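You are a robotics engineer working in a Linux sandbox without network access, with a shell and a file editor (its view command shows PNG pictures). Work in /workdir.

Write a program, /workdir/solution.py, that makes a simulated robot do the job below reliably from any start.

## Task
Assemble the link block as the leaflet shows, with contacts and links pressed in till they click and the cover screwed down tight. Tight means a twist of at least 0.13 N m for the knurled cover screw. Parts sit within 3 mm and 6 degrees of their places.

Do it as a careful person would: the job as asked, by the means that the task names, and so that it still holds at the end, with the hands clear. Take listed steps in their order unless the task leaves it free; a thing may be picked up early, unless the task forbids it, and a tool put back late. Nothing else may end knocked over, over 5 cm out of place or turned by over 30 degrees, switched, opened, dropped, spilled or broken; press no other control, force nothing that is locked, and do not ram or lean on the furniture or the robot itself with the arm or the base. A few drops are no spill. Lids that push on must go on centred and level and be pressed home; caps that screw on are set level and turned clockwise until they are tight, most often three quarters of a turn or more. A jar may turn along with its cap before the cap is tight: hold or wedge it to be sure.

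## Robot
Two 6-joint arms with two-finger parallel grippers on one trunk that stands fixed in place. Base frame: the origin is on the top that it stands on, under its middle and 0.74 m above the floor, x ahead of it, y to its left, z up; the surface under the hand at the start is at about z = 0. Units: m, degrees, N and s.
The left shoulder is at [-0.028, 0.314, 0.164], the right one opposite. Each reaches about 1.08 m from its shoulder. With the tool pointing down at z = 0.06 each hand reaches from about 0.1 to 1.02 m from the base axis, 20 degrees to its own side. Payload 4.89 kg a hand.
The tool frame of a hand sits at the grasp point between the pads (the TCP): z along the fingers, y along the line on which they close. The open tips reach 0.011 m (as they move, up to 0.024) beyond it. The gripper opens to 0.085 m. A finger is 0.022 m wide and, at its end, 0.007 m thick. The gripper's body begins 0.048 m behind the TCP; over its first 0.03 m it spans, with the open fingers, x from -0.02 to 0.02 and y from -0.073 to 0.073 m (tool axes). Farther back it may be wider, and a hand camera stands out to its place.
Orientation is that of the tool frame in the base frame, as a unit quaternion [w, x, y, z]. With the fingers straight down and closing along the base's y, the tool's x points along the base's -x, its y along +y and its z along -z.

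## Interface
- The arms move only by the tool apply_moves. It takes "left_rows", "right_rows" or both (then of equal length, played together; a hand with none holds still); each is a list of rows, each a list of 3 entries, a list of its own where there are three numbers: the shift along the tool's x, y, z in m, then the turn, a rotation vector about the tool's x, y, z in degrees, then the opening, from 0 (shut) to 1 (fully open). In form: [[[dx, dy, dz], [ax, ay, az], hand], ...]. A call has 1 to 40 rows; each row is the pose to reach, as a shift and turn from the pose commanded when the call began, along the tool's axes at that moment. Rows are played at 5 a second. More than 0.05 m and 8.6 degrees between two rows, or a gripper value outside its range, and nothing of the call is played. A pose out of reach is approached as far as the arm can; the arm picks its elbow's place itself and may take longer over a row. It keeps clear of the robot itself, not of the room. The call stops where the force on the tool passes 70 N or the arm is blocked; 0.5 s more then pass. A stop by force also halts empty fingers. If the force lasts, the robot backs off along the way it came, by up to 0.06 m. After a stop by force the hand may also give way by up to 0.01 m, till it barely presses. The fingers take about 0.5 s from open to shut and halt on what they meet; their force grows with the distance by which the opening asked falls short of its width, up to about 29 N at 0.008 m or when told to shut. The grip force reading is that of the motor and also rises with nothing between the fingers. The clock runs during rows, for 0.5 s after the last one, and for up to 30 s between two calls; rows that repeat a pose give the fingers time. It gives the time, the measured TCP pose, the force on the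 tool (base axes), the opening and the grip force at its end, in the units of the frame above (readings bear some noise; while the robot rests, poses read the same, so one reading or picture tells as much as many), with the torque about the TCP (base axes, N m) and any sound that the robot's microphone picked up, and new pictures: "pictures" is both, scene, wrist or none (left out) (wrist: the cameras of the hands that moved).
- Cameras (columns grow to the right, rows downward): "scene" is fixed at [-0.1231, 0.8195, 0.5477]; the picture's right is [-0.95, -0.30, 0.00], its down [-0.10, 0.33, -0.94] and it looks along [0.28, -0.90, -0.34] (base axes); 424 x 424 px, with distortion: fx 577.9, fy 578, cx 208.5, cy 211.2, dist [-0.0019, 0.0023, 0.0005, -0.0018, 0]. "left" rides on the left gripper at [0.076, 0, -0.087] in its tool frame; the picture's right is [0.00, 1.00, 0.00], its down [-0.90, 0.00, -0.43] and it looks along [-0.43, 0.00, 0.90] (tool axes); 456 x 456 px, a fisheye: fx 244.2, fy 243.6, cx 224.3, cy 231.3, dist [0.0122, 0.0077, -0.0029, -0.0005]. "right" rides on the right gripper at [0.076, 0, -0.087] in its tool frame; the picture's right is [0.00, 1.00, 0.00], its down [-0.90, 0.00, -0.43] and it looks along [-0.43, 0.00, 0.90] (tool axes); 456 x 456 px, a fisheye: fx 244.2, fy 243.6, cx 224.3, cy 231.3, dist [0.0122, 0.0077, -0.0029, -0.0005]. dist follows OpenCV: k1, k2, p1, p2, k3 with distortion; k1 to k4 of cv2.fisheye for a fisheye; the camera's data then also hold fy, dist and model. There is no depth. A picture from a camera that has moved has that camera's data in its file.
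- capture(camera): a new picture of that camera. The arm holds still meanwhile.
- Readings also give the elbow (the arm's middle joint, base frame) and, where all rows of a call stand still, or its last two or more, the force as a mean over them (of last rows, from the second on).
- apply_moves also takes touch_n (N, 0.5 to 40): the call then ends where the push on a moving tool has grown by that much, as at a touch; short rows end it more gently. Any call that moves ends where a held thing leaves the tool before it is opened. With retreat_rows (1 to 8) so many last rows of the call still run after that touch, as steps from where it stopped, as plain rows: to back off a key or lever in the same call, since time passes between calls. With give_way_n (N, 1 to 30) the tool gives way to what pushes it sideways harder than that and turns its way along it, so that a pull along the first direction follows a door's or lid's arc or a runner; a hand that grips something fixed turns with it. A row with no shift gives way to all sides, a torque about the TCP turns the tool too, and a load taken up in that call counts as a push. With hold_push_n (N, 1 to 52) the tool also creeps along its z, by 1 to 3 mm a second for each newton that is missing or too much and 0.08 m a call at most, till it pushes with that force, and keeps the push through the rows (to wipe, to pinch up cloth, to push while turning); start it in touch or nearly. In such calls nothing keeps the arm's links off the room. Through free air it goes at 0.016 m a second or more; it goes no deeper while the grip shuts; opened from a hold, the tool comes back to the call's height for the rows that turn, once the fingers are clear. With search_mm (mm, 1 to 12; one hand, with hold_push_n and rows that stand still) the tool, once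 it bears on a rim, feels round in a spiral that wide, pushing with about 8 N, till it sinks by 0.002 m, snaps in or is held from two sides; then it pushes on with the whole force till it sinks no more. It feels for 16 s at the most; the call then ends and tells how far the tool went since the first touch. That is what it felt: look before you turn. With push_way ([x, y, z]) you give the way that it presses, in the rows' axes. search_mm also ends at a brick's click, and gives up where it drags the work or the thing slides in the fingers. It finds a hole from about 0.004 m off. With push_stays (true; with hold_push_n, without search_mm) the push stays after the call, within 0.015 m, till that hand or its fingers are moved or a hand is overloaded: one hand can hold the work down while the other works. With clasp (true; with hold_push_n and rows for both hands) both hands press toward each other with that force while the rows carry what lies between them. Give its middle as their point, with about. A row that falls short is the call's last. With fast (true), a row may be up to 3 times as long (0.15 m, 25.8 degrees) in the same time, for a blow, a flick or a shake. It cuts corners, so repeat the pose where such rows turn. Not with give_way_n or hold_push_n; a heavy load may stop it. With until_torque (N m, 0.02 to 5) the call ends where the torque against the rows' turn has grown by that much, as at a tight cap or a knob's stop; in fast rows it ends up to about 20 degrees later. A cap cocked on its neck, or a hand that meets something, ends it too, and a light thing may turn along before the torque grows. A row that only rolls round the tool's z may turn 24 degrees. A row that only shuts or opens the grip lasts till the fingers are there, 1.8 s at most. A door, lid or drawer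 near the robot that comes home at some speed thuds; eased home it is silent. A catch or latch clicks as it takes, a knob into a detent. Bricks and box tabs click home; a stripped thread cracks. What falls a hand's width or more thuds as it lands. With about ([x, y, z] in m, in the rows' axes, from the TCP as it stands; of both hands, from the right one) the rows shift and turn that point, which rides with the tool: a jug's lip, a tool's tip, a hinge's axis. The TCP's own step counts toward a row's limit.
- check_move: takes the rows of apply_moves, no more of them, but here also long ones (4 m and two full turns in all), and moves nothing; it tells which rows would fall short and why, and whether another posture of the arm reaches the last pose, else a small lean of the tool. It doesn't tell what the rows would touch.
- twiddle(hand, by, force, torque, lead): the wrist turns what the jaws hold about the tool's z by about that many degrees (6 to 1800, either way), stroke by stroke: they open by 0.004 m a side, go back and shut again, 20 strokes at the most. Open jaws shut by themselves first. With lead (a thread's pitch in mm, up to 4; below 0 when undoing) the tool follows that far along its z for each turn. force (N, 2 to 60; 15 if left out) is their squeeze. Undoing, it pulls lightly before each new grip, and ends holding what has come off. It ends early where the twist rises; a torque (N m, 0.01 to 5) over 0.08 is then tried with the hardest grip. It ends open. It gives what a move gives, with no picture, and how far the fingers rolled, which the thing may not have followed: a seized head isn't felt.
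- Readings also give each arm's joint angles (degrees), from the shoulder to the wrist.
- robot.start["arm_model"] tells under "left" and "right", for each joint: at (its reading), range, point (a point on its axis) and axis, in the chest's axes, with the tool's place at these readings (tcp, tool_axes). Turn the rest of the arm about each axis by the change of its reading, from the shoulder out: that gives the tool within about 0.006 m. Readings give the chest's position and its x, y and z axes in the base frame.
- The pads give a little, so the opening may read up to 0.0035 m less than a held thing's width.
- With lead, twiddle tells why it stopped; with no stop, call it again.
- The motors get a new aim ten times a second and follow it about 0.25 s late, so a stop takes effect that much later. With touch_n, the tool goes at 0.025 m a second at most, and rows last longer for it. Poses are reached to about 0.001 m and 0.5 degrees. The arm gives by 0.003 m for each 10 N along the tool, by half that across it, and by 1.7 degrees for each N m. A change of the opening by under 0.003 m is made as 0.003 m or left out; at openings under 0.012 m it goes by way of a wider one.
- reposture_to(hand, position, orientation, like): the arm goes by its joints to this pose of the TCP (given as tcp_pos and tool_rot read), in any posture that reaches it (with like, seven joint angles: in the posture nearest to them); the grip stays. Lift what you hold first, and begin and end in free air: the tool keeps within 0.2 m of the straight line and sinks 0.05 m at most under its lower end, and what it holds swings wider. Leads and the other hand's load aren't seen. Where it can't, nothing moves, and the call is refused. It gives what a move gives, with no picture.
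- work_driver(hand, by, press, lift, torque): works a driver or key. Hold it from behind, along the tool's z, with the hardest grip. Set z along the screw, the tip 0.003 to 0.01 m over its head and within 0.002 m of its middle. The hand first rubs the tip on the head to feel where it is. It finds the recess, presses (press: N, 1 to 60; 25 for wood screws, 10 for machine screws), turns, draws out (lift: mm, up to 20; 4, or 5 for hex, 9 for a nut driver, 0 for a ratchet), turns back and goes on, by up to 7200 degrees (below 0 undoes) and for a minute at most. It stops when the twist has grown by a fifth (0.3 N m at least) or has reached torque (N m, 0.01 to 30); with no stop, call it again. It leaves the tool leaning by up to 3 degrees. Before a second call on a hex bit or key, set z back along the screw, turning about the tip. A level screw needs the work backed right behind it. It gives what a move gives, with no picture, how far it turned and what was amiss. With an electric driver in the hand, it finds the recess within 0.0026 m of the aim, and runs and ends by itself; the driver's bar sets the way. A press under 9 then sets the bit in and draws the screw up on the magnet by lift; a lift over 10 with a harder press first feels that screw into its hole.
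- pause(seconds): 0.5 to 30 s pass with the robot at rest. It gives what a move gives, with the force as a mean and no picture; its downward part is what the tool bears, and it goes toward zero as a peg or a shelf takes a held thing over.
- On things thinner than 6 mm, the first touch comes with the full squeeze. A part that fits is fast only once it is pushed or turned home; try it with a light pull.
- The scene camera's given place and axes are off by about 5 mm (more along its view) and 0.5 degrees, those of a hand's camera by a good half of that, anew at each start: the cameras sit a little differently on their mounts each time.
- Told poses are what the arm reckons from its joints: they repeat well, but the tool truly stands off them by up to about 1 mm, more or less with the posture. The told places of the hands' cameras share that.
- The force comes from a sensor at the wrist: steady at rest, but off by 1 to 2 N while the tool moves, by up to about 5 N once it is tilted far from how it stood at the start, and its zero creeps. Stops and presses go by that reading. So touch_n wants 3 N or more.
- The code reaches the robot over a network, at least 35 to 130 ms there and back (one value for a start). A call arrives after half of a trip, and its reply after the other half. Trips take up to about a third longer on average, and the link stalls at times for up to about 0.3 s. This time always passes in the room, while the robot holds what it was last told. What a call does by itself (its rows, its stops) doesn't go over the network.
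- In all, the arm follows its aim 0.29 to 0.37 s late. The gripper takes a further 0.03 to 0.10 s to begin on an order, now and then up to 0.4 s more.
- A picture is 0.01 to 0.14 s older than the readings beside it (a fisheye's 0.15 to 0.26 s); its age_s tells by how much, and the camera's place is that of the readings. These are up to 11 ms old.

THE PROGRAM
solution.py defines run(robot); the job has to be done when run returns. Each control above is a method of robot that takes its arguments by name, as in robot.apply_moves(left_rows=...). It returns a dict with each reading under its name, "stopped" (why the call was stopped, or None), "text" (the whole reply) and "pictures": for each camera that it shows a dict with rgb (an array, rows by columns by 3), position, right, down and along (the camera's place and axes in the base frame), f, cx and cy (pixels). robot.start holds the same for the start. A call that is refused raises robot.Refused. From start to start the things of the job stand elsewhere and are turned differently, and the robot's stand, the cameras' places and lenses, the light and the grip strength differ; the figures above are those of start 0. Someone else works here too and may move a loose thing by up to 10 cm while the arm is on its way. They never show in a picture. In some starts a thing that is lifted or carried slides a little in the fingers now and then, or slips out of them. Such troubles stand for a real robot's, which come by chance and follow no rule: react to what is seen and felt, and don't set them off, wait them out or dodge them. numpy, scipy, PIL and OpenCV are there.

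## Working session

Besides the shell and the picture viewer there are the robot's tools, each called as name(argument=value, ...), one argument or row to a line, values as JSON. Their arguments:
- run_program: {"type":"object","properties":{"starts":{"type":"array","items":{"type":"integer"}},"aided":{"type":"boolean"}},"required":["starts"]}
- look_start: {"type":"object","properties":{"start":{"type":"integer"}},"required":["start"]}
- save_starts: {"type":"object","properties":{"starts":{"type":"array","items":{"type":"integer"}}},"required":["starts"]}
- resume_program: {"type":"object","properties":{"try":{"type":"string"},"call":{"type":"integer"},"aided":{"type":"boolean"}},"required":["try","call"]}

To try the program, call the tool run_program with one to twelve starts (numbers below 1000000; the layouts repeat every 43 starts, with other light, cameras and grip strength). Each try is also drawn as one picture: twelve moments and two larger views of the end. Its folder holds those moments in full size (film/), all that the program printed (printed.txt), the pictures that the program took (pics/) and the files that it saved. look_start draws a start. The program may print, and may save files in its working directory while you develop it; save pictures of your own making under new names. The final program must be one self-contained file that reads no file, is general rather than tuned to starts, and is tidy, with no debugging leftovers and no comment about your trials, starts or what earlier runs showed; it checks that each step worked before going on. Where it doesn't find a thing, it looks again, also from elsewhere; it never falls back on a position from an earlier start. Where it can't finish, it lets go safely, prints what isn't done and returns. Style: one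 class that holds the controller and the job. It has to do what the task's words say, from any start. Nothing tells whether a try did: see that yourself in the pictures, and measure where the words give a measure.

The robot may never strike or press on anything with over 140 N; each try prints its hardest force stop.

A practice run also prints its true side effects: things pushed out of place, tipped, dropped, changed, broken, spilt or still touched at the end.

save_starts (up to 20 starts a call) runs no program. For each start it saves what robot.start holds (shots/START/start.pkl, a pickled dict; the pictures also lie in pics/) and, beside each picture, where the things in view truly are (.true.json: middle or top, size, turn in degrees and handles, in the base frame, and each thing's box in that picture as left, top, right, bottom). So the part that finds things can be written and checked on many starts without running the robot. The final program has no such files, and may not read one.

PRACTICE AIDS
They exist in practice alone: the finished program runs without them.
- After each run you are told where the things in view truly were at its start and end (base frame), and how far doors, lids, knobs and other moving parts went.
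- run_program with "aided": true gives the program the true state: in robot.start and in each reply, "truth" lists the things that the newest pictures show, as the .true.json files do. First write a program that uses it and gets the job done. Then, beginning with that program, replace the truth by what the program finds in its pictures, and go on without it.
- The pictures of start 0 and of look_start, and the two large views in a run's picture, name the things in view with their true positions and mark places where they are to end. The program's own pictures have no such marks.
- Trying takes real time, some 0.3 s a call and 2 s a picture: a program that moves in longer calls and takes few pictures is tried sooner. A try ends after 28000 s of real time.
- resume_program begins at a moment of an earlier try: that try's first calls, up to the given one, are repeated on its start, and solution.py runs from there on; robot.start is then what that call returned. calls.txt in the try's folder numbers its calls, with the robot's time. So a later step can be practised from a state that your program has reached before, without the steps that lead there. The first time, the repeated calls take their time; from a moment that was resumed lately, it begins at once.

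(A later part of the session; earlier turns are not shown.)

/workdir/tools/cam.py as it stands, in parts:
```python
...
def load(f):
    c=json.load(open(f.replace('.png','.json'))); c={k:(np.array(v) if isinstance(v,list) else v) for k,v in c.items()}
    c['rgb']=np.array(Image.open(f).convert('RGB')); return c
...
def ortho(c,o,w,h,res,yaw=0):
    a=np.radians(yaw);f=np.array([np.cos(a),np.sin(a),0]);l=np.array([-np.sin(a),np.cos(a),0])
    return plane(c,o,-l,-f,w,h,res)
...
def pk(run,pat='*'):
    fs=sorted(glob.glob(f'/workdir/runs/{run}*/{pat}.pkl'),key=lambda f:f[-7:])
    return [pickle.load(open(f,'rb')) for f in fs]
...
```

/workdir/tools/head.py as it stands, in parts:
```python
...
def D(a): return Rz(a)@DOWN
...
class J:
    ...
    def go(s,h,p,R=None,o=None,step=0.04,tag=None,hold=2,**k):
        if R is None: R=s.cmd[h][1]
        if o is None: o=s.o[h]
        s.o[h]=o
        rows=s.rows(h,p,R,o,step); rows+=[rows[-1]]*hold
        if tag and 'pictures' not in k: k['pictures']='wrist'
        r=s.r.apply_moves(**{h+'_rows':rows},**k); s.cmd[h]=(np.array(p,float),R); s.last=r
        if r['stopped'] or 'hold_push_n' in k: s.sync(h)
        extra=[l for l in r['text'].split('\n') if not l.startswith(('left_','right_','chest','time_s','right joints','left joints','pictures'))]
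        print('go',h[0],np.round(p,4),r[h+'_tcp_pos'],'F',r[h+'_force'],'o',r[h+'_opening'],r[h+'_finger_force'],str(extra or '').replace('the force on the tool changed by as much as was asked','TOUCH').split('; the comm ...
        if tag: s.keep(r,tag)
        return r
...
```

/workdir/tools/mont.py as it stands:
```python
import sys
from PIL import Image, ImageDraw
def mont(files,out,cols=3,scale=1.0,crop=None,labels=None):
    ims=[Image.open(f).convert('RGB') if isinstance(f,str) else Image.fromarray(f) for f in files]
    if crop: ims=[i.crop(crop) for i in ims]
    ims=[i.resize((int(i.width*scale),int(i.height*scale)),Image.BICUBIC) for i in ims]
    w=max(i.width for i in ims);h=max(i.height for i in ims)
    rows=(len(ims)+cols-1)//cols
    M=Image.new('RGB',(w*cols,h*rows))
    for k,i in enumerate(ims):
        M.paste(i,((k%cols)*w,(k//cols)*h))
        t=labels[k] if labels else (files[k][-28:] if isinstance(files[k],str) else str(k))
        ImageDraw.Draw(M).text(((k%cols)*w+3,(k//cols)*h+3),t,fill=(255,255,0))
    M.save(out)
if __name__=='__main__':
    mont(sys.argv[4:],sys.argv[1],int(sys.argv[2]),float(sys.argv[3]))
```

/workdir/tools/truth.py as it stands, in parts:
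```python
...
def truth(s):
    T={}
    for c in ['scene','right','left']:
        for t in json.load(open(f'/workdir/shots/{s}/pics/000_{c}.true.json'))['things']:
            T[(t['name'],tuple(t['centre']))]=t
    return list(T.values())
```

```bash
cd /workdir; cat runs/009*/printed.txt | cut -c1-200 | head -60
```

```text
go r [ 0.3713 -0.1906  0.11  ] [0.3718, -0.1908, 0.1098] F [-0.1, -1.0, 0.6] o 0.0 20.1 
go r [ 0.3713 -0.1906  0.082 ] [0.3709, -0.1911, 0.082] F [-0.9, 0.1, 0.9] o 0.0 19.9 
go r [ 0.3713 -0.1906  0.055 ] [0.3719, -0.1906, 0.0752] F [-0.4, -1.1, 2.1] o 0.0 19.3 ['heard: snap', "stopped in row 8 (right hand): TOUCH
go r [ 0.3713 -0.1906  0.11  ] [0.3708, -0.1912, 0.11] F [-0.7, -0.6, 0.6] o 0.0 19.8 
go r [ 0.3758 -0.2303  0.11  ] [0.3752, -0.2305, 0.1098] F [-0.3, 0.1, 0.2] o 0.0 20.1 
go r [ 0.3758 -0.2303  0.082 ] [0.3755, -0.2305, 0.082] F [-0.6, -0.5, 1.1] o 0.0 20.8 
go r [ 0.3758 -0.2303  0.055 ] [0.3754, -0.2304, 0.0753] F [-1.2, -0.6, 2.1] o 0.0 19.5 ["stopped in row 8 (right hand): TOUCH
go r [ 0.3758 -0.2303  0.11  ] [0.3754, -0.2304, 0.1099] F [-0.1, -0.5, -0.1] o 0.0 19.9 
--- red
go r [ 0.35 -0.3   0.15] [0.3496, -0.2994, 0.1497] F [-1.3, 0.7, 0.9] o 0.03 0.1 
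go r [ 0.2462 -0.4186  0.1163] [0.3035, -0.3403, 0.1353] F [-0.7, 1.2, 0.7] o 0.03 0.1 ['the right forearm leant on something, up to 40 N', 'hardest press of base, trunk or arm so far: 40 N', 'stops s
go r [ 0.2462 -0.4186  0.0463] [0.2948, -0.3517, 0.1218] F [-0.6, 0.8, 0.3] o 0.03 0.1 ['the right forearm leant on something, up to 26 N', 'hardest press of base, trunk or arm so far: 40 N', 'stops s
go r [ 0.2462 -0.4186  0.0463] [0.294, -0.3424, 0.12] F [-1.4, 1.0, 0.4] o 0.0 22.8 ['the right forearm leant on something, up to 59 N', 'hardest press of base, trunk or arm so far: 58 N', 'stops so f
go r [ 0.2462 -0.4186  0.1313] [0.2858, -0.3431, 0.1219] F [-1.4, 0.2, 0.6] o 0.0 23.2 ['the right forearm leant on something, up to 33 N', 'hardest press of base, trunk or arm so far: 58 N', 'stops s
go r [ 0.3628 -0.1915  0.1313] [0.3625, -0.1914, 0.1314] F [-1.1, 0.0, 0.7] o 0.0 23.6 ['hardest press of base, trunk or arm so far: 58 N', 'stops so far: 4']
go r [ 0.3628 -0.1915  0.0953] [0.3627, -0.1913, 0.0955] F [-1.0, -0.4, 0.7] o 0.0 23.3 ['hardest press of base, trunk or arm so far: 58 N', 'stops so far: 4']
go r [ 0.3628 -0.1915  0.0913] [0.3627, -0.1913, 0.0915] F [-0.7, 0.6, 0.6] o 0.0 24.0 ['hardest press of base, trunk or arm so far: 58 N', 'stops so far: 4']
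go r [ 0.3628 -0.1915  0.0893] [0.3627, -0.1914, 0.0895] F [-1.1, 0.7, 1.0] o 0.0 23.4 ['hardest press of base, trunk or arm so far: 58 N', 'stops so far: 4']
go r [ 0.3628 -0.1915  0.0873] [0.3628, -0.1913, 0.0872] F [-1.1, 0.3, 1.3] o 0.0 23.6 ['hardest press of base, trunk or arm so far: 58 N', 'stops so far: 4']
go r [ 0.3628 -0.1915  0.0853] [0.3629, -0.1913, 0.0852] F [-1.1, 0.3, 1.2] o 0.0 23.5 ['hardest press of base, trunk or arm so far: 58 N', 'stops so far: 4']
go r [ 0.3628 -0.1915  0.0833] [0.3626, -0.1913, 0.0836] F [-0.9, 0.0, 1.0] o 0.0 22.7 ['hardest press of base, trunk or arm so far: 58 N', 'stops so far: 4']
go r [ 0.3628 -0.1915  0.0813] [0.3628, -0.1913, 0.0814] F [-0.9, -0.4, 0.8] o 0.0 23.2 ['hardest press of base, trunk or arm so far: 58 N', 'stops so far: 4']
go r [ 0.3628 -0.1915  0.0793] [0.363, -0.1912, 0.0795] F [-1.1, -0.2, 0.4] o 0.0 23.7 ['hardest press of base, trunk or arm so far: 58 N', 'stops so far: 4']
go r [ 0.3628 -0.1915  0.0773] [0.3629, -0.1915, 0.0775] F [-1.5, 0.1, 0.9] o 0.0 23.1 ['hardest press of base, trunk or arm so far: 58 N', 'stops so far: 4']
go r [ 0.3628 -0.1915  0.0753] [0.363, -0.1913, 0.0758] F [-1.5, 0.3, 1.5] o 0.0 23.6 ['hardest press of base, trunk or arm so far: 58 N', 'stops so far: 4']
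go r [ 0.3628 -0.1915  0.0733] [0.3629, -0.1914, 0.0736] F [-1.3, 0.7, 1.3] o 0.0 23.2 ['hardest press of base, trunk or arm so far: 58 N', 'stops so far: 4']
go r [ 0.3628 -0.1915  0.0713] [0.3629, -0.1913, 0.0715] F [-1.2, 0.6, 0.9] o 0.0 23.9 ['hardest press of base, trunk or arm so far: 58 N', 'stops so far: 4']
go r [ 0.3628 -0.1915  0.0693] [0.3629, -0.1913, 0.07] F [-1.0, 0.4, 1.3] o 0.0 23.1 ['hardest press of base, trunk or arm so far: 58 N', 'stops so far: 4']
go r [ 0.3628 -0.1915  0.0673] [0.3628, -0.1915, 0.0682] F [-1.2, 0.3, 1.2] o 0.0 23.1 ['hardest press of base, trunk or arm so far: 58 N', 'stops so far: 4']
go r [ 0.3628 -0.1915  0.0673] [0.3628, -0.1915, 0.0683] F [-1.3, 0.3, 1.3] o 0.0 23.5 ['hardest press of base, trunk or arm so far: 58 N', 'stops so far: 4']
go r [ 0.3628 -0.1915  0.0693] [0.3631, -0.192, 0.0696] F [-0.6, -1.7, -1.4] o 0.0261 0.1 ['hardest press of base, trunk or arm so far: 58 N', 'stops so far: 4']
go r [ 0.3628 -0.1915  0.1293] [0.3626, -0.1913, 0.1299] F [-0.8, -0.7, 0.8] o 0.0261 0.1 ['hardest press of base, trunk or arm so far: 58 N', 'stops so far: 4']
--- yellow
go r [ 0.35 -0.3   0.15] [0.3487, -0.2995, 0.1505] F [-1.4, 0.6, 0.8] o 0.03 0.2 ['hardest press of base, trunk or arm so far: 58 N', 'stops so far: 4']
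go r [ 0.2382 -0.4636  0.1163] [0.3142, -0.3387, 0.1402] F [-1.0, 0.7, 1.3] o 0.03 0.0 ['the right forearm leant on something, up to 50 N', 'hardest press of base, trunk or arm so far: 58 N', 'stops s
go r [ 0.2382 -0.4636  0.0463] [0.3055, -0.3407, 0.1288] F [-1.3, 0.8, 0.9] o 0.03 0.1 ['the right forearm leant on something, up to 69 N', 'hardest press of base, trunk or arm so far: 66 N', 'stops s
go r [ 0.2382 -0.4636  0.0463] [0.2976, -0.3425, 0.1203] F [-1.2, 0.7, 0.6] o 0.0 24.1 ['the right forearm leant on something, up to 46 N', 'hardest press of base, trunk or arm so far: 66 N', 'stops s
go r [ 0.2382 -0.4636  0.1313] [0.2907, -0.3425, 0.1215] F [-0.4, 0.7, -0.2] o 0.0 23.5 ['the right forearm leant on something, up to 35 N', 'hardest press of base, trunk or arm so far: 66 N', 'stops 
go r [ 0.3673 -0.2313  0.1313] [0.3673, -0.2308, 0.1307] F [-1.3, -0.5, 0.8] o 0.0 23.1 ['hardest press of base, trunk or arm so far: 66 N', 'stops so far: 8']
go r [ 0.3673 -0.2313  0.0953] [0.3666, -0.2311, 0.0957] F [-1.3, 0.2, 0.7] o 0.0 23.2 ['hardest press of base, trunk or arm so far: 66 N', 'stops so far: 8']
go r [ 0.3673 -0.2313  0.0593] [0.3658, -0.2311, 0.0654] F [-2.3, -0.1, 1.2] o 0.0 23.3 ['hardest press of base, trunk or arm so far: 66 N', 'stops so far: 8', "stopped in row 11 (right hand): TOUCH
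go r [ 0.3658 -0.2311  0.0654] [0.3661, -0.231, 0.0657] F [-1.5, -0.4, 0.7] o 0.0261 0.1 ['hardest press of base, trunk or arm so far: 66 N', 'stops so far: 8']
go r [ 0.3673 -0.2313  0.1293] [0.3675, -0.2314, 0.1295] F [-1.5, 0.0, 0.9] o 0.0261 0.1 ['hardest press of base, trunk or arm so far: 66 N', 'stops so far: 8']
--- blue
go r [ 0.35 -0.3   0.15] [0.3496, -0.2995, 0.1503] F [-1.0, 1.1, 0.2] o 0.03 0.1 ['hardest press of base, trunk or arm so far: 66 N', 'stops so far: 8']
go r [ 0.2552 -0.3726  0.1163] [0.279, -0.3429, 0.1244] F [-1.2, 0.4, 0.4] o 0.03 0.1 ['the right forearm leant on something, up to 40 N', 'hardest press of base, trunk or arm so far: 66 N', 'stops so
go r [ 0.2552 -0.3726  0.0463] [0.2695, -0.3557, 0.0912] F [-0.9, 0.4, 1.1] o 0.03 0.1 ['the right forearm leant on something, up to 55 N', 'hardest press of base, trunk or arm so far: 66 N', 'stops s
go r [ 0.2552 -0.3726  0.0463] [0.2688, -0.345, 0.0872] F [-1.3, 0.9, 1.1] o 0.0 23.5 ['the right forearm leant on something, up to 49 N', 'hardest press of base, trunk or arm so far: 66 N', 'stops so
go r [ 0.2552 -0.3726  0.1313] [0.2612, -0.358, 0.108] F [-0.8, 1.5, 0.4] o 0.0 23.4 ['the right forearm leant on something, up to 27 N', 'hardest press of base, trunk or arm so far: 66 N', 'stops so 
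go r [ 0.3718 -0.271   0.1313] [0.3715, -0.2704, 0.1312] F [-1.7, -0.1, 1.4] o 0.0 22.9 ['the right forearm leant on something, up to 14 N', 'hardest press of base, trunk or arm so far: 66 N', 'stops 
go r [ 0.3718 -0.271   0.0953] [0.3715, -0.2706, 0.0954] F [-1.1, -0.1, 0.7] o 0.0 23.1 ['hardest press of base, trunk or arm so far: 66 N', 'stops so far: 12']
go r [ 0.3718 -0.271   0.0593] [0.3707, -0.2707, 0.0658] F [-2.3, -0.8, 1.2] o 0.0 20.5 ['hardest press of base, trunk or arm so far: 66 N', 'stops so far: 12', "stopped in row 10 (right hand): TOUCH
go r [ 0.3707 -0.2707  0.0658] [0.3708, -0.2698, 0.0663] F [-1.7, 2.9, 1.2] o 0.0255 0.1 ['hardest press of base, trunk or arm so far: 66 N', 'stops so far: 12']
go r [ 0.3718 -0.271   0.1293] [0.372, -0.2705, 0.1296] F [-1.6, 0.7, 0.0] o 0.0261 0.0 ['hardest press of base, trunk or arm so far: 66 N', 'stops so far: 12']
go r [ 0.3494 -0.193   0.13  ] [0.3501, -0.193, 0.1308] F [0.0, -1.3, 1.4] o 0.0 23.5 ['hardest press of base, trunk or arm so far: 66 N', 'stops so far: 12']
go r [ 0.3494 -0.193   0.105 ] [0.3501, -0.1929, 0.1058] F [-0.1, -0.5, 0.1] o 0.0 24.0 ['hardest press of base, trunk or arm so far: 66 N', 'stops so far: 12']
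go r [ 0.3494 -0.193   0.07  ] [0.3503, -0.1929, 0.0708] F [-0.6, -0.6, 0.4] o 0.0 23.5 ['hardest press of base, trunk or arm so far: 66 N', 'stops so far: 12']
go r [ 0.3494 -0.193   0.07  ] [0.3503, -0.1929, 0.0709] F [-0.6, -0.5, 0.3] o 0.0 23.6 ['hardest press of base, trunk or arm so far: 66 N', 'stops so far: 12']
go r [ 0.3494 -0.193   0.13  ] [0.3503, -0.193, 0.1305] F [-0.2, -0.4, 0.6] o 0.0 22.9 ['hardest press of base, trunk or arm so far: 66 N', 'stops so far: 12']
go r [ 0.3539 -0.2328  0.13  ] [0.3543, -0.2327, 0.1304] F [-0.7, -0.6, -0.1] o 0.0 23.6 ['hardest press of base, trunk or arm so far: 66 N', 'stops so far: 12']
```

```bash
cd /workdir; python3 tools/mont.py v/a.png 4 1 runs/009*/film/0[0-7]*.png; ls runs/009*/film
```

```text
00_0s.png
01_17s.png
02_35s.png
03_52s.png
04_70s.png
05_86s.png
06_113s.png
07_137s.png
08_165s.png
09_194s.png
10_227s.png
11_262s.png
```

View /workdir/v/a.png

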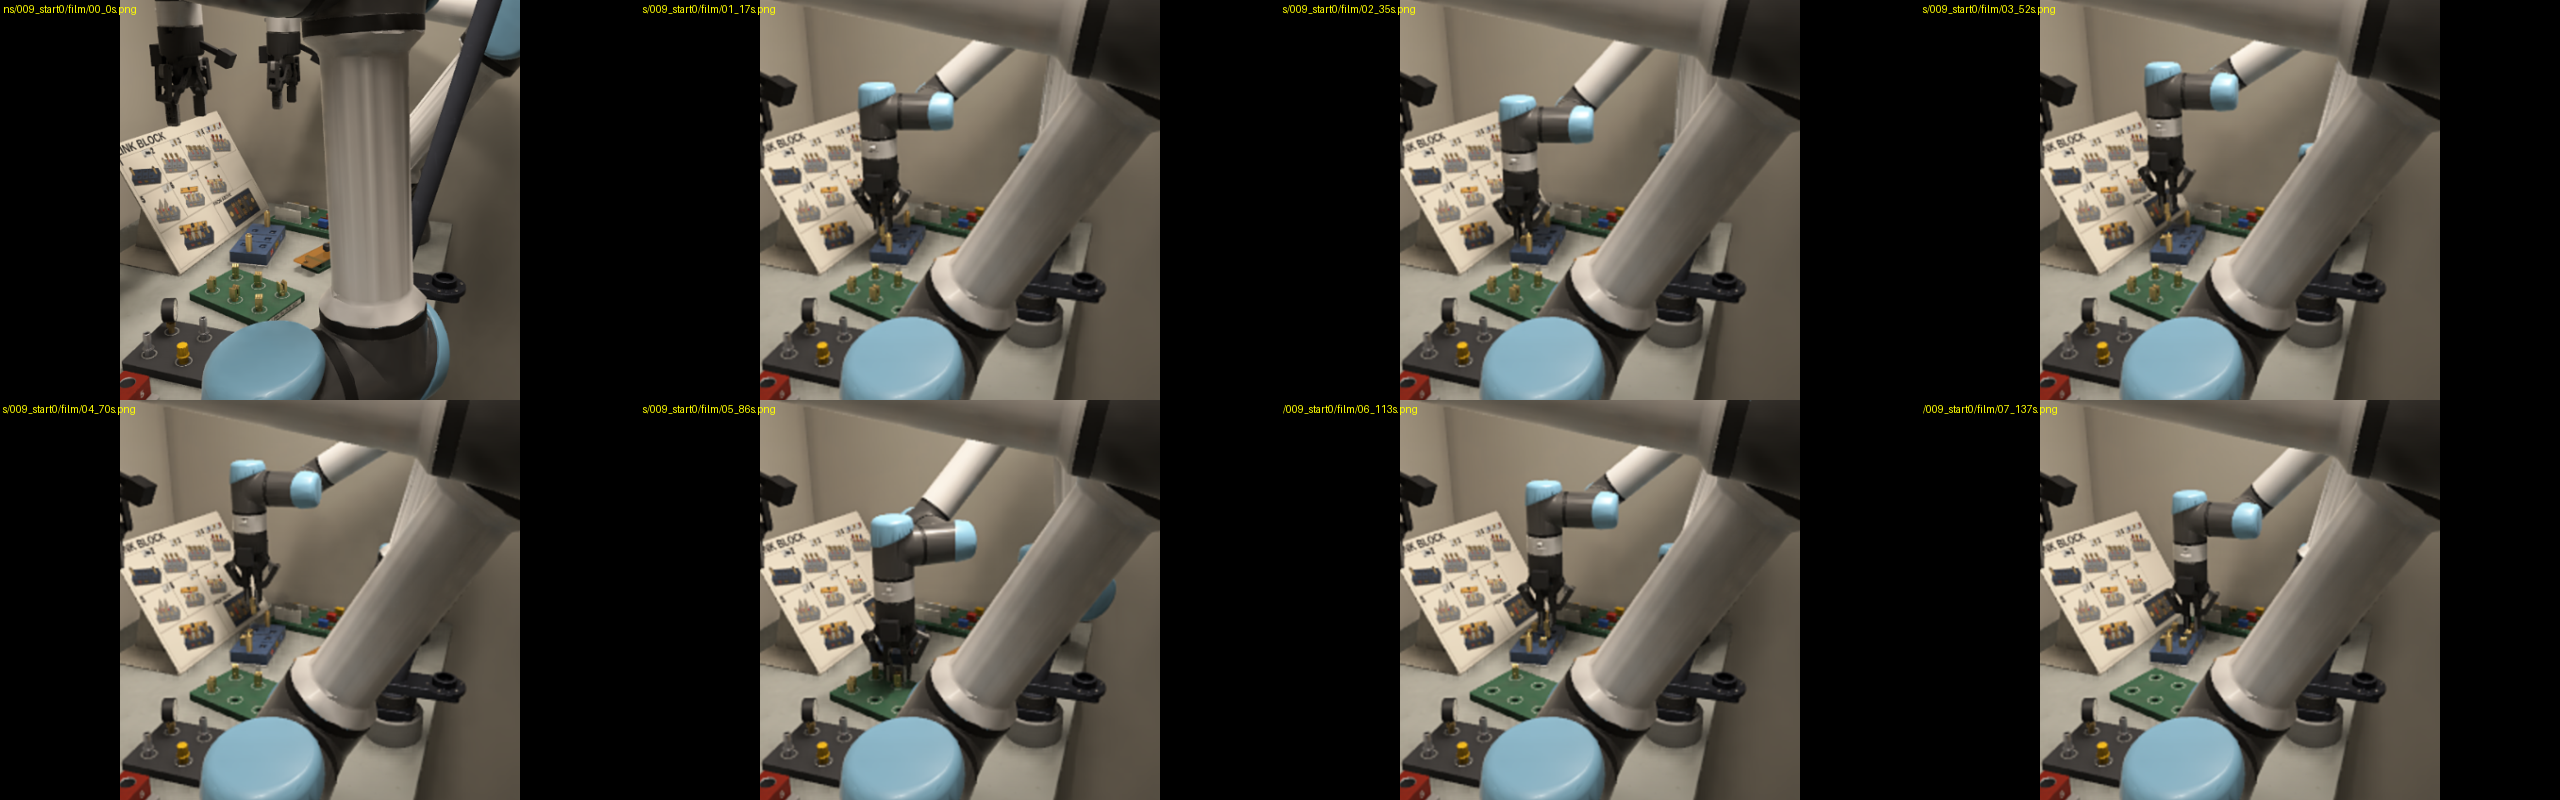

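```bash
cd /workdir; python3 - <<'E'
import sys; sys.path.insert(0,'tools')
from cam import *; from mont import mont
import glob
P=pk('009')
for p in P[:4]+P[7:8]:
    r=p['r'];print(r['right_tcp_pos'],r['right_tool_rot'],r['right_joint angles'],r['right_elbow'],r['stopped'])
fs=sorted(glob.glob('runs/009*/film/*.png'))
mont([np.array(Image.open(f).convert('RGB'))[:,120:520] for f in fs[8:11]]+[np.ascontiguousarray(p['pic']['rgb'][::-1,::-1]) for p in [P[0],P[1],P[7]]],'v/a.png',3,1)
E
grep -m3 leant runs/009*/printed.txt | cut -c90-; sed -n '1,14p' runs/009*/calls.txt | tr '\n' ' '
```

```text
[0.3035, -0.3403, 0.1353] [-0.298, 0.088, 0.95, 0.031] [-12.6, -8.7, 0.0, 128.2, 84.6, 90.7, -1.8] [-0.001, -0.399, 0.584] stopped in row 5 (right hand): the arm was blocked; the commanded pose is now the measured one
[0.2948, -0.3517, 0.1218] [-0.299, 0.089, 0.95, 0.033] [-14.8, -9.1, 0.0, 130.8, 86.8, 91.8, -3.6] [-0.003, -0.3959, 0.584] stopped in row 3 (right hand): the arm was blocked; the commanded pose is now the measured one
[0.294, -0.3424, 0.12] [-0.297, 0.085, 0.951, 0.03] [-13.1, -9.0, 0.0, 131.0, 87.3, 91.2, -2.5] [-0.003, -0.398, 0.5838] stopped in row 2 (right hand): the arm was blocked (forearm on something outside); the commanded pose is now the measured one
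[0.2858, -0.3431, 0.1219] [-0.297, 0.085, 0.951, 0.03] [-13.6, -10.5, 0.0, 131.9, 86.7, 91.5, -2.8] [-0.014, -0.3949, 0.582] stopped in row 3 (right hand): the arm was blocked (forearm on something outside); the commanded pose is now the measured one
[0.3142, -0.3387, 0.1402] [-0.3, 0.09, 0.949, 0.03] [-11.9, -7.2, 0.0, 126.2, 83.9, 90.5, -0.9] [0.0088, -0.4018, 0.5861] stopped in row 4 (right hand): the arm was blocked (forearm on something outside); the commanded pose is now the measured one
the right forearm leant on something, up to 40 N', 'hardest press of base, trunk or arm so far: 40 N', 'stops so far: 1', 'stopped in row 5 (right hand): the arm was blocked
the right forearm leant on something, up to 26 N', 'hardest press of base, trunk or arm so far: 40 N', 'stops so far: 2', 'stopped in row 3 (right hand): the arm was blocked
 right forearm leant on something, up to 59 N', 'hardest press of base, trunk or arm so far: 58 N', 'stops so far: 3', 'stopped in row 2 (right hand): the arm was blocked (forearm on something outside)
1 3.0 s apply_moves 2 6.6 s apply_moves 3 8.6 s apply_moves 4 10.4 s apply_moves 5 11.8 s apply_moves 6 13.3 s apply_moves 7 15.5 s apply_moves 8 16.9 s apply_moves 9 18.1 s apply_moves 10 19.3 s apply_moves 11 20.5 s apply_moves 12 21.7 s apply_moves 13 22.9 s apply_moves 14 24.1 s apply_moves 
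```

View /workdir/v/a.png

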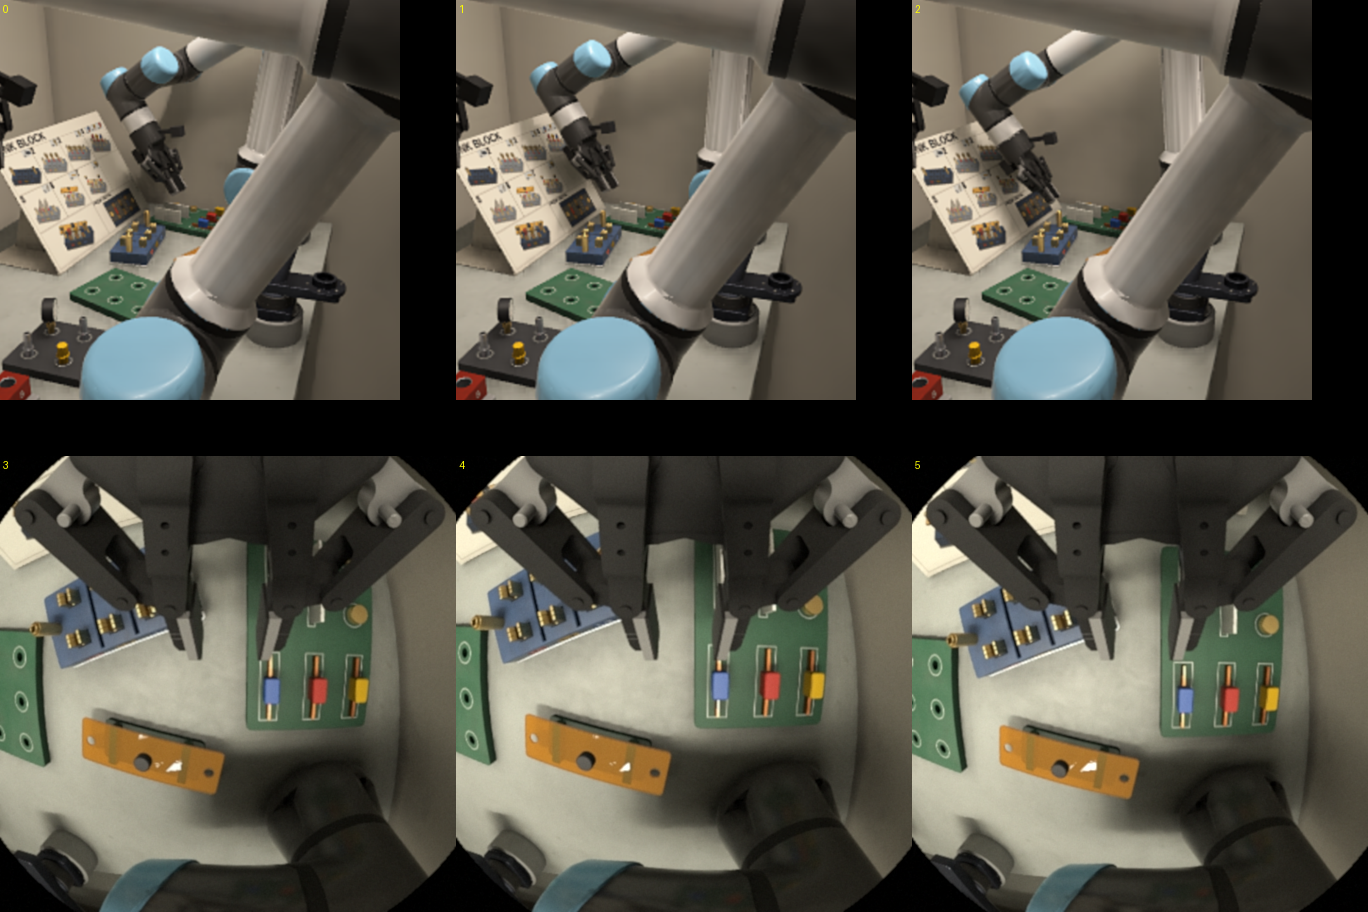

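```bash
cd /workdir; python3 - <<'E'
import sys; sys.path.insert(0,'tools')
from cam import *; from mont import mont
ims=[]
S=[0,1,4,5,9,15,18,24,31,35,37,39]
for s in S:
    c=load(f'shots/{s}/pics/000_right.png')
    im=ortho(c,[0.3,-0.4,0],0.45,0.5,0.00125)
    for y in(-0.5,-0.55,-0.6): cv2.line(im,(int(180-(y+0.4)/0.00125),0),(int(180-(y+0.4)/0.00125),60),(255,0,0),1)
    ims.append(im)
mont(ims,'v/a.png',6,0.8,labels=[str(s) for s in S])
for s in range(0,40,3):
    c=load(f'shots/{s}/pics/000_scene.png');print(s,c['position'].round(2),c['along'].round(2),end=' | ')
E
```

```text
0 [-0.12  0.82  0.55] [ 0.28 -0.9  -0.34] | 3 [ 0.08 -0.11  0.99] [ 0.19 -0.07 -0.98] | 6 [ 0.04 -0.15  0.95] [ 0.2  -0.05 -0.98] | 9 [-0.26  0.33  0.45] [ 0.62 -0.7  -0.36] | 12 [0.08 0.5  0.44] [ 0.32 -0.87 -0.38] | 15 [ 0.11 -0.11  0.98] [ 0.21 -0.08 -0.98] | 18 [-0.03  0.53  0.38] [ 0.48 -0.83 -0.29] | 21 [ 0.01 -0.11  0.95] [ 0.24 -0.11 -0.96] | 24 [0.04 0.54 0.39] [ 0.38 -0.88 -0.3 ] | 27 [ 0.01 -0.13  0.95] [ 0.31 -0.07 -0.95] | 30 [0.01 0.47 0.42] [ 0.47 -0.81 -0.37] | 33 [ 0.04 -0.02  0.98] [ 0.27 -0.2  -0.94] | 36 [ 0.05 -0.12  0.96] [ 0.2  -0.06 -0.98] | 39 [-0.13 -0.08  1.31] [ 0.32 -0.11 -0.94] | 
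```

View /workdir/v/a.png

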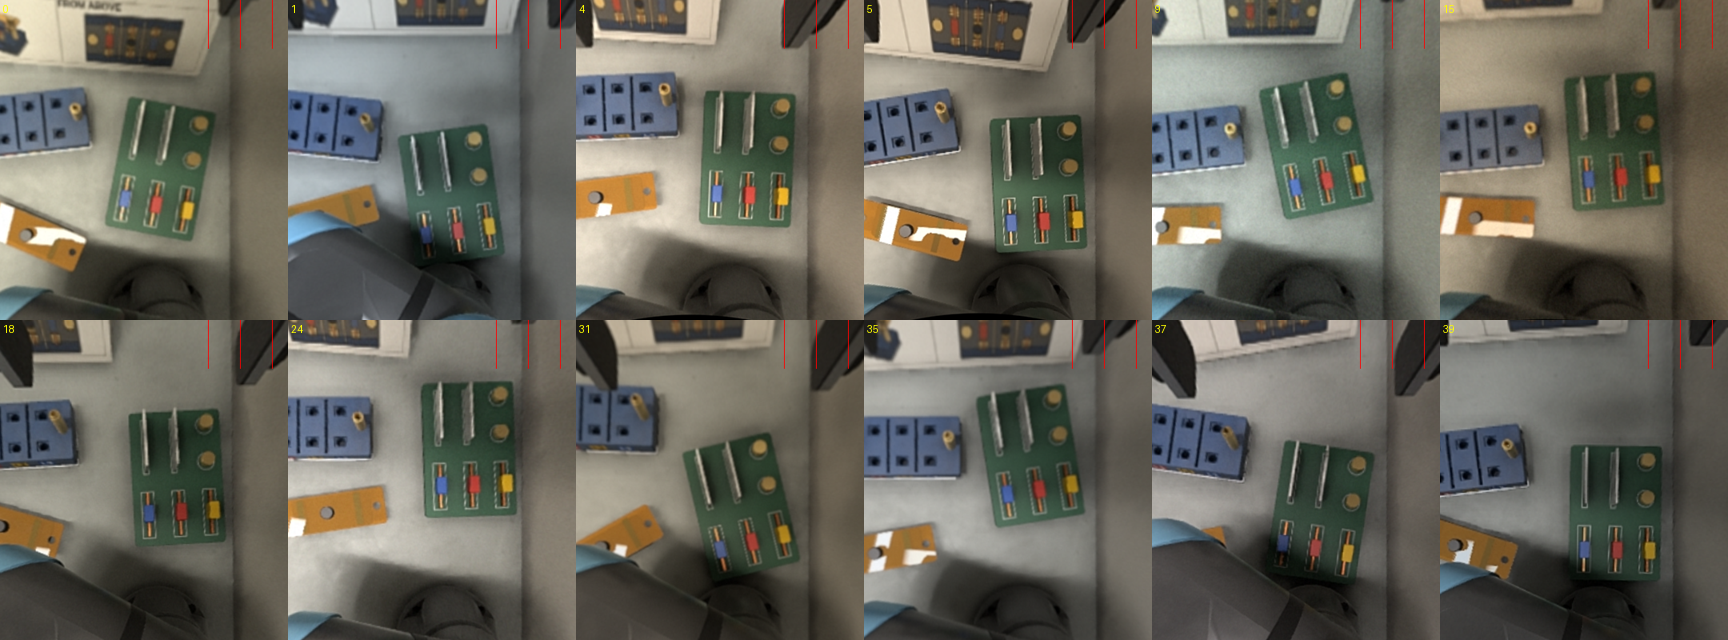

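```bash
cd /workdir; cat > tools/kin.py <<'E'
import numpy as np,pickle
from scipy.spatial.transform import Rotation as Rot
from scipy.optimize import least_squares
M=pickle.load(open('/workdir/shots/0/start.pkl','rb'))['arm_model']
DOWN=np.diag([-1.,1,-1])
def Rz(a): return Rot.from_euler('z',a,degrees=True).as_matrix()
def Ry(a): return Rot.from_euler('y',a,degrees=True).as_matrix()
def Rx(a): return Rot.from_euler('x',a,degrees=True).as_matrix()
def fk(h,q,pts=False):
    m=M[h];R=np.eye(3);t=np.zeros(3);P=[]
    for i in range(7):
        a=np.array(m['axis'][i]);p=np.array(m['point'][i]);P.append(R@p+t+[0,0,.164])
        if i==2: continue
        r=Rot.from_rotvec(a/np.linalg.norm(a)*(q[i]-m['at'][i]),degrees=True).as_matrix()
        t=t+R@(p-r@p);R=R@r
    o=(R@np.array(m['tcp'])+t+[0,0,.164],R@np.array(m['tool_axes']).T)
    return o+(np.array(P),) if pts else o
def ik(h,p,R,q0):
    def f(q):
        a,b=fk(h,q);return np.r_[(a-p)*1e3,Rot.from_matrix(R.T@b).as_rotvec(degrees=True)*3,q[2]]
    r=least_squares(f,q0,bounds=([-200,-200,-1,1,-400,-400,-400],[200,200,1,170,400,400,400]));return r.x,np.linalg.norm(r.fun)
E
python3 - <<'E'
import sys; sys.path.insert(0,'tools')
from kin import *; from truth import truth
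np.set_printoptions(suppress=True,precision=3,linewidth=200)
print(np.array(M['left']['point']))
for p in [[0.25,-0.3,0.5],[0.2,-0.22,0.55],[0.15,-0.2,0.6],[0.1,-0.2,0.6],[0.35,-0.3,0.6]]:
    q,e=ik('right',np.array(p),DOWN,[0,-30,0,100,70,90,0]);print(p,q.round(),round(e,1),fk('right',q,1)[2][[1,3,4]].tolist().__repr__()[:0],fk('right',q,1)[2][[1,3,4]].ravel())
def far(nm): return sorted([(np.hypot(t['centre'][0]-.06,t['centre'][1]-.42),t['centre'],t['yaw']) for s in range(40) for t in truth(s) if nm in t['name']])[-3:]
q0=[60,50,0,40,90,90,0]
for d,c,y in far('yellow')+far('screw'):
    o=[]
    for t in(10,15,20,25,30,40):
        R=Rz(y+90)@Rx(-t)@Rz(-90)@DOWN
        q,e=ik('left',np.array([c[0],c[1],0.1])-R[:,2]*0.0235,R,q0);o.append((t,int(q[3]),round(e)))
    print(c,y,o,q.round())
for d,c,y in far('barrier'):
    o=[]
    for t in(0,10,20,30,40):
        R=Rz(y+90)@Ry(-t)@DOWN
        q,e=ik('left',np.array([c[0],c[1],0.05])-R[:,2]*0.0235,R,q0);o.append((t,int(q[3]),round(e)))
    print(c,y,o,q.round())
E
```

```text
[[ 0.06   0.42   0.   ]
 [-0.028  0.314  0.   ]
 [-0.028  0.314  0.   ]
 [ 0.09   0.386  0.423]
 [ 0.391  0.136  0.432]
 [ 0.31   0.038  0.432]
 [ 0.387 -0.026  0.332]]
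[0.25, -0.3, 0.5] [ -4. -34.  -0.  89.  55.  90.  -4.] 0.0  [ 0.07  -0.282  0.164 -0.178 -0.395  0.515  0.141 -0.419  0.742]
[0.2, -0.22, 0.55] [ 22. -28.  -0.  78.  50.  90.  22.] 0.0  [ 0.009 -0.292  0.164 -0.125 -0.486  0.541  0.154 -0.375  0.792]
[0.15, -0.2, 0.6] [ 33. -23.   0.  66.  43.  90.  33.] 0.0  [-0.016 -0.305  0.164 -0.085 -0.508  0.554  0.137 -0.361  0.842]
[0.1, -0.2, 0.6] [ 43. -25.   0.  67.  42.  90.  43.] 0.0  [-0.034 -0.319  0.164 -0.077 -0.538  0.549  0.113 -0.361  0.842]
[0.35, -0.3, 0.6] [ -3. -14.  -0.  61.  47.  90.  -3.] 0.0  [ 0.067 -0.282  0.164 -0.044 -0.408  0.576  0.244 -0.422  0.842]
[0.248, -0.498, 0.023] -87.0 [(10, 21, 0), (15, 34, 0), (20, 43, 0), (25, 51, 0), (30, 57, 0), (40, 66, 0)] [ 66.  52.   0.  67. 157.  77. -16.]
[0.271, -0.493, 0.023] -85.0 [(10, 21, 0), (15, 34, 0), (20, 44, 0), (25, 51, 0), (30, 57, 0), (40, 66, 0)] [ 65.  52.  -0.  67. 157.  77. -15.]
[0.291, -0.5, 0.023] -88.0 [(10, 7, 0), (15, 28, 0), (20, 39, 0), (25, 47, 0), (30, 53, 0), (40, 63, 0)] [ 63.  53.  -0.  63. 154.  74. -19.]
[0.388, -0.493, 0.018] 53.0 [(10, 1, 52), (15, 1, 59), (20, 1, 67), (25, 1, 74), (30, 1, 81), (40, 1, 94)] [ 71.  80.  -0.   1.  87. 124. 114.]
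[0.401, -0.494, 0.018] 55.0 [(10, 1, 56), (15, 1, 63), (20, 1, 71), (25, 1, 78), (30, 1, 85), (40, 1, 99)] [ 70.  80.  -0.   1.  88. 124. 114.]
[0.42, -0.494, 0.018] 62.0 [(10, 1, 62), (15, 1, 70), (20, 1, 79), (25, 1, 87), (30, 1, 96), (40, 1, 111)] [ 68.  80.  -0.   1.  88. 121. 119.]
[0.361, -0.443, 0.027] -99.0 [(0, 1, 1), (10, 26, 0), (20, 36, 0), (30, 43, 0), (40, 48, 0)] [ 72.  63.   0.  49. 132. 125.  56.]
[0.377, -0.443, 0.027] -95.0 [(0, 1, 4), (10, 21, 0), (20, 32, 0), (30, 39, 0), (40, 43, 0)] [ 71.  65.   0.  44. 127. 126.  60.]
[0.391, -0.447, 0.027] -88.0 [(0, 1, 8), (10, 3, 0), (20, 21, 0), (30, 28, 0), (40, 33, 0)] [ 71.  69.   0.  33. 116. 128.  68.]
```

```bash
cd /workdir; sed -i "s/'pictures'))\]/'pictures','hardest','stops so'))]/" tools/head.py; cat tools/head.py - > solution.py <<'E'
import re
def run(robot):
    j=J(robot); h='left'
    j.go('right',[0.3,-0.27,0.3],D(0),o=0.1)
    r=j.go('right',[0.3,-0.26,0.6],D(0)); print(r['right_joint angles'],r['right_elbow'])
    j.go(h,[0.35,0.0,0.25],D(-45),o=0.45)
    j.go(h,[0.33,-0.25,0.16],D(-90),tag='l')
    def ok(p,R,o=0.45):
        p0,R0=j.cmd[h]; p=np.array(p)-R[:,2]*0.0235
        rv=list(Rot.from_matrix(R0.T@R).as_rotvec(degrees=True))
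        rows=[[[0,0,0],rv,o],[list(R0.T@(p+[0,0,0.07]-p0)),rv,o],[list(R0.T@(p-p0)),rv,o]]
        r=robot.check_move(left_rows=rows)['text']
        if 'every' in r: return 'ok'
        return ','.join(re.findall(r'row (\d): (?:the arm would )?(\w+)',r)[0])+':'+','.join(re.findall(r'short by ([\d.]+)',r))
    lean=lambda a,t:Rz(a)@Rx(-t)@D(-90)
    for p,a in [([0.18,-0.391],8),([0.187,-0.436],8),([0.193,-0.482],8),([0.185,-0.469],-9),([0.199,-0.378],-9),([0.191,-0.398],14),([0.291,-0.5],2)]:
        print('link',p,a,[(t,ok(p+[0.028],lean(a,t))) for t in(0,10,15,20,30)])
    for p,a in [([0.281,-0.378],8),([0.391,-0.447],2),([0.361,-0.443],-9)]:
        print('bar',p,a,[(t,ok(p+[0.038],Rz(a)@Ry(-t)@D(180.1))) for t in(0,10,20,30)])
    for p in [[0.261,-0.479],[0.42,-0.494]]:
        print('screw',p,[(t,ok(p+[0.022],lean(15,t))) for t in(10,15,20,25,30)])
    for p in [[0.177,-0.246],[0.193,-0.255],[0.179,-0.212]]:
        print('cover',p,[(a,ok(p+[0.028],D(a))) for a in(20,0,-45,-90,-135,-179)])
    for p in [[0.122,-0.081],[0.126,-0.031],[0.14,0.02]]:
        print('con',p,[(a,ok(p+[0.03],D(a))) for a in(-23,-60,-90,-140)])
    B=np.array([0.3539,-0.2328,0.]); by=6.4
    links={'red':([0.233,-0.416],.04),'yellow':([0.225,-0.461],0),'blue':([0.242,-0.37],-.04)}
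    off=lambda R:-R[:,2]*0.023
    for k,(nm,(c,sy)) in enumerate(links.items()):
        print('---',nm)
        R=lean(-11,20)
        L=np.array(c+[0.028])
        j.go(h,L+off(R)+[0,0,0.07],R,o=0.45,tag='l')
        j.go(h,L+off(R),R,step=0.02,tag='l' if k==0 else None)
        j.go(h,L+off(R),o=0,hold=1,tag='l' if k==0 else None)
        j.go(h,L+off(R)+[0,0,0.085],step=0.02,tag='l' if k==0 else None)
        R=lean(by,20)
        S=B+Rz(by)@[0,sy,0]+off(R)
        j.go(h,S+[0,0,0.112],R,hold=0)
        j.go(h,S+[0,0,0.076],R,tag='l' if k==0 else None)
        if k==0:
            for z in np.arange(0.070,0.051,-0.002): j.go(h,S+[0,0,z],hold=1)
            j.go(h,j.cmd[h][0],tag='l')
            j.go(h,j.cmd[h][0]+[0,0,0.002],o=0.4,hold=1)
        else:
            j.go(h,S+[0,0,0.04],step=0.004,touch_n=15)
            j.go(h,j.cmd[h][0],o=0.4,hold=1)
        j.go(h,S+[0,0,0.11],tag='l' if k==0 else None)
    for sy in (0.04,0,-.04):
        S=B+Rz(by)@[0,sy,0]
        j.go(h,S+[0,0,0.11],D(by-90),o=0)
        j.go(h,S+[0,0,0.07],step=0.003,touch_n=5)
        j.go(h,S+[0,0,0.07],step=0.003,touch_n=32)
        j.go(h,S+[0,0,0.11])
    j.go(h,B+[0.04,0,0.12],D(0),o=1,tag='l')
    for t in j.last['truth']:
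        if 'blade' in t['name']: print(t['name'],t['centre'],t['yaw'],t['tilt'])
E
```

```text
(no output)
```

resume_program(
  try="009_start0",
  call=91,
  aided=true,
)

```text
start 0: the program ran to its end; ended at 266 s after 141 calls; force stops 0; side effects: none; picture: runs/010_start0/film.png
truly, at the start (base frame, m): blue contact base middle [0.354, -0.233, 0.036], turned -84.0 degrees; white phase barrier middle [0.342, -0.389, 0.027], turned -101.0 degrees; white phase barrier middle [0.334, -0.431, 0.027], turned -101.0 degrees; amber clear cover middle [0.189, -0.229, 0.032], turned -113.0 degrees; heavy fork contact middle [0.24, 0.028, 0.024], turned -71.0 degrees; heavy fork contact middle [0.22, -0.035, 0.024], turned -129.0 degrees; heavy fork contact middle [0.298, 0.01, 0.024], turned -97.0 degrees; heavy fork contact middle [0.278, -0.053, 0.024], turned -80.0 degrees; heavy fork contact middle [0.355, -0.009, 0.024], turned -86.0 degrees; heavy fork contact middle [0.335, -0.072, 0.024], turned -66.0 degrees; red blade link middle [0.233, -0.416, 0.023], turned -101.0 degrees; yellow blade link middle [0.225, -0.461, 0.023], turned -101.0 degrees; blue blade link middle [0.242, -0.37, 0.023], turned -101.0 degrees; knurled cover screw middle [0.3, -0.473, 0.018], turned 29.0 degrees; knurled cover screw middle [0.353, -0.483, 0.018], turned 50.0 degrees; link block leaflet middle [0.543, -0.283, 0.133], turned -94.0 degrees
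truly, at the end (base frame, m): blue contact base middle [0.354, -0.233, 0.036], turned -84.0 degrees; white phase barrier middle [0.344, -0.39, 0.027], turned -101.0 degrees; white phase barrier middle [0.335, -0.431, 0.027], turned -101.0 degrees; amber clear cover middle [0.189, -0.229, 0.032], turned -113.0 degrees; heavy fork contact middle [0.371, -0.191, 0.031], turned -84.0 degrees; heavy fork contact middle [0.376, -0.231, 0.031], turned -84.0 degrees; heavy fork contact middle [0.38, -0.27, 0.031], turned -84.0 degrees; heavy fork contact middle [0.328, -0.196, 0.031], turned -84.0 degrees; heavy fork contact middle [0.332, -0.235, 0.031], turned -83.0 degrees; heavy fork contact middle [0.336, -0.275, 0.031], turned -84.0 degrees; red blade link middle [0.349, -0.193, 0.05], turned -83.0 degrees; yellow blade link middle [0.354, -0.233, 0.05], turned -83.0 degrees; blue blade link middle [0.358, -0.273, 0.05], turned -84.0 degrees; knurled cover screw middle [0.301, -0.474, 0.018], turned 29.0 degrees; knurled cover screw middle [0.354, -0.484, 0.018], turned 49.0 degrees; link block leaflet middle [0.543, -0.283, 0.133], turned -94.0 degrees
l [ 0.353  -0.225   0.1316] [0.3529, -0.2251, 0.1327] F [-0.9, -1.2, -0.2] o 0.0339 0.0 
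--- blue
go l [ 0.2435 -0.3623  0.1196] [0.2434, -0.3619, 0.1196] F [0.1, -0.4, -0.3] o 0.0381 0.1 
go l [ 0.2435 -0.3623  0.0496] [0.2446, -0.3617, 0.0496] F [-0.2, -0.5, -0.7] o 0.0381 0.0 
go l [ 0.2435 -0.3623  0.0496] [0.2446, -0.3617, 0.0495] F [0.3, -0.8, -0.6] o 0.024 28.8 
go l [ 0.2435 -0.3623  0.1346] [0.2439, -0.3617, 0.1348] F [0.2, -0.6, -0.6] o 0.024 28.9 
go l [ 0.3575 -0.2647  0.1336] [0.3579, -0.2648, 0.1346] F [-0.6, 0.1, -0.4] o 0.024 29.1 
go l [ 0.3575 -0.2647  0.0976] [0.3581, -0.2641, 0.0986] F [-0.5, -0.1, -0.6] o 0.024 28.6 
go l [ 0.3575 -0.2647  0.0616] [0.3566, -0.2643, 0.0763] F [-2.3, 0.1, -2.8] o 0.024 28.7 ['heard: snap', "stopped in row 9 (left hand): TOUCH
go l [ 0.3566 -0.2643  0.0763] [0.3577, -0.2649, 0.0772] F [-0.4, 0.0, -0.5] o 0.0339 0.1 
go l [ 0.3575 -0.2647  0.1316] [0.359, -0.2649, 0.1327] F [0.1, -0.5, -0.2] o 0.0339 0.0 
go l [ 0.3494 -0.193   0.11  ] [0.3507, -0.1934, 0.1112] F [-1.4, 0.0, -0.5] o 0.0 22.9 
go l [ 0.3494 -0.193   0.07  ] [0.3509, -0.1933, 0.0899] F [-0.5, 0.0, 0.4] o 0.0 23.2 ["stopped in row 10 (left hand): TOUCH
go l [ 0.3494 -0.193   0.07  ] [0.3504, -0.1933, 0.0888] F [-0.4, 0.4, 0.0] o 0.0 23.5 ['heard: snap', "stopped in row 8 (left hand): TOUCH
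go l [ 0.3494 -0.193   0.11  ] [0.3492, -0.1934, 0.1095] F [-0.5, 0.1, -1.6] o 0.0 23.2 
go l [ 0.3539 -0.2328  0.11  ] [0.3539, -0.2326, 0.1097] F [-0.8, 1.5, -0.4] o 0.0 23.8 
go l [ 0.3539 -0.2328  0.07  ] [0.3541, -0.2329, 0.0886] F [-0.3, 0.3, 0.6] o 0.0 19.2 ["stopped in row 10 (left hand): TOUCH
go l [ 0.3539 -0.2328  0.07  ] [0.3541, -0.2329, 0.0886] F [0.0, 0.6, 1.0] o 0.0 18.7 ["stopped in row 8 (left hand): TOUCH
go l [ 0.3539 -0.2328  0.11  ] [0.354, -0.2326, 0.1097] F [-0.3, -0.3, -1.5] o 0.0 23.3 
go l [ 0.3584 -0.2726  0.11  ] [0.3583, -0.2724, 0.1095] F [-1.0, 0.9, -0.2] o 0.0 23.3 
go l [ 0.3584 -0.2726  0.07  ] [0.3585, -0.2723, 0.0886] F [-0.6, 1.2, 0.4] o 0.0 19.0 ["stopped in row 10 (left hand): TOUCH
go l [ 0.3584 -0.2726  0.07  ] [0.3585, -0.2723, 0.0886] F [-1.0, 1.0, 0.7] o 0.0 18.9 ["stopped in row 8 (left hand): TOUCH
go l [ 0.3584 -0.2726  0.11  ] [0.3583, -0.2721, 0.11] F [-1.0, -0.2, -1.4] o 0.0 22.6 
go l [ 0.3939 -0.2328  0.12  ] [0.3939, -0.2333, 0.1204] F [-1.0, 1.4, -1.2] o 0.0849 0.1 
red blade link [0.349, -0.193, 0.05] -83.0 0
yellow blade link [0.354, -0.233, 0.05] -83.0 0
blue blade link [0.358, -0.273, 0.05] -84.0 0
```

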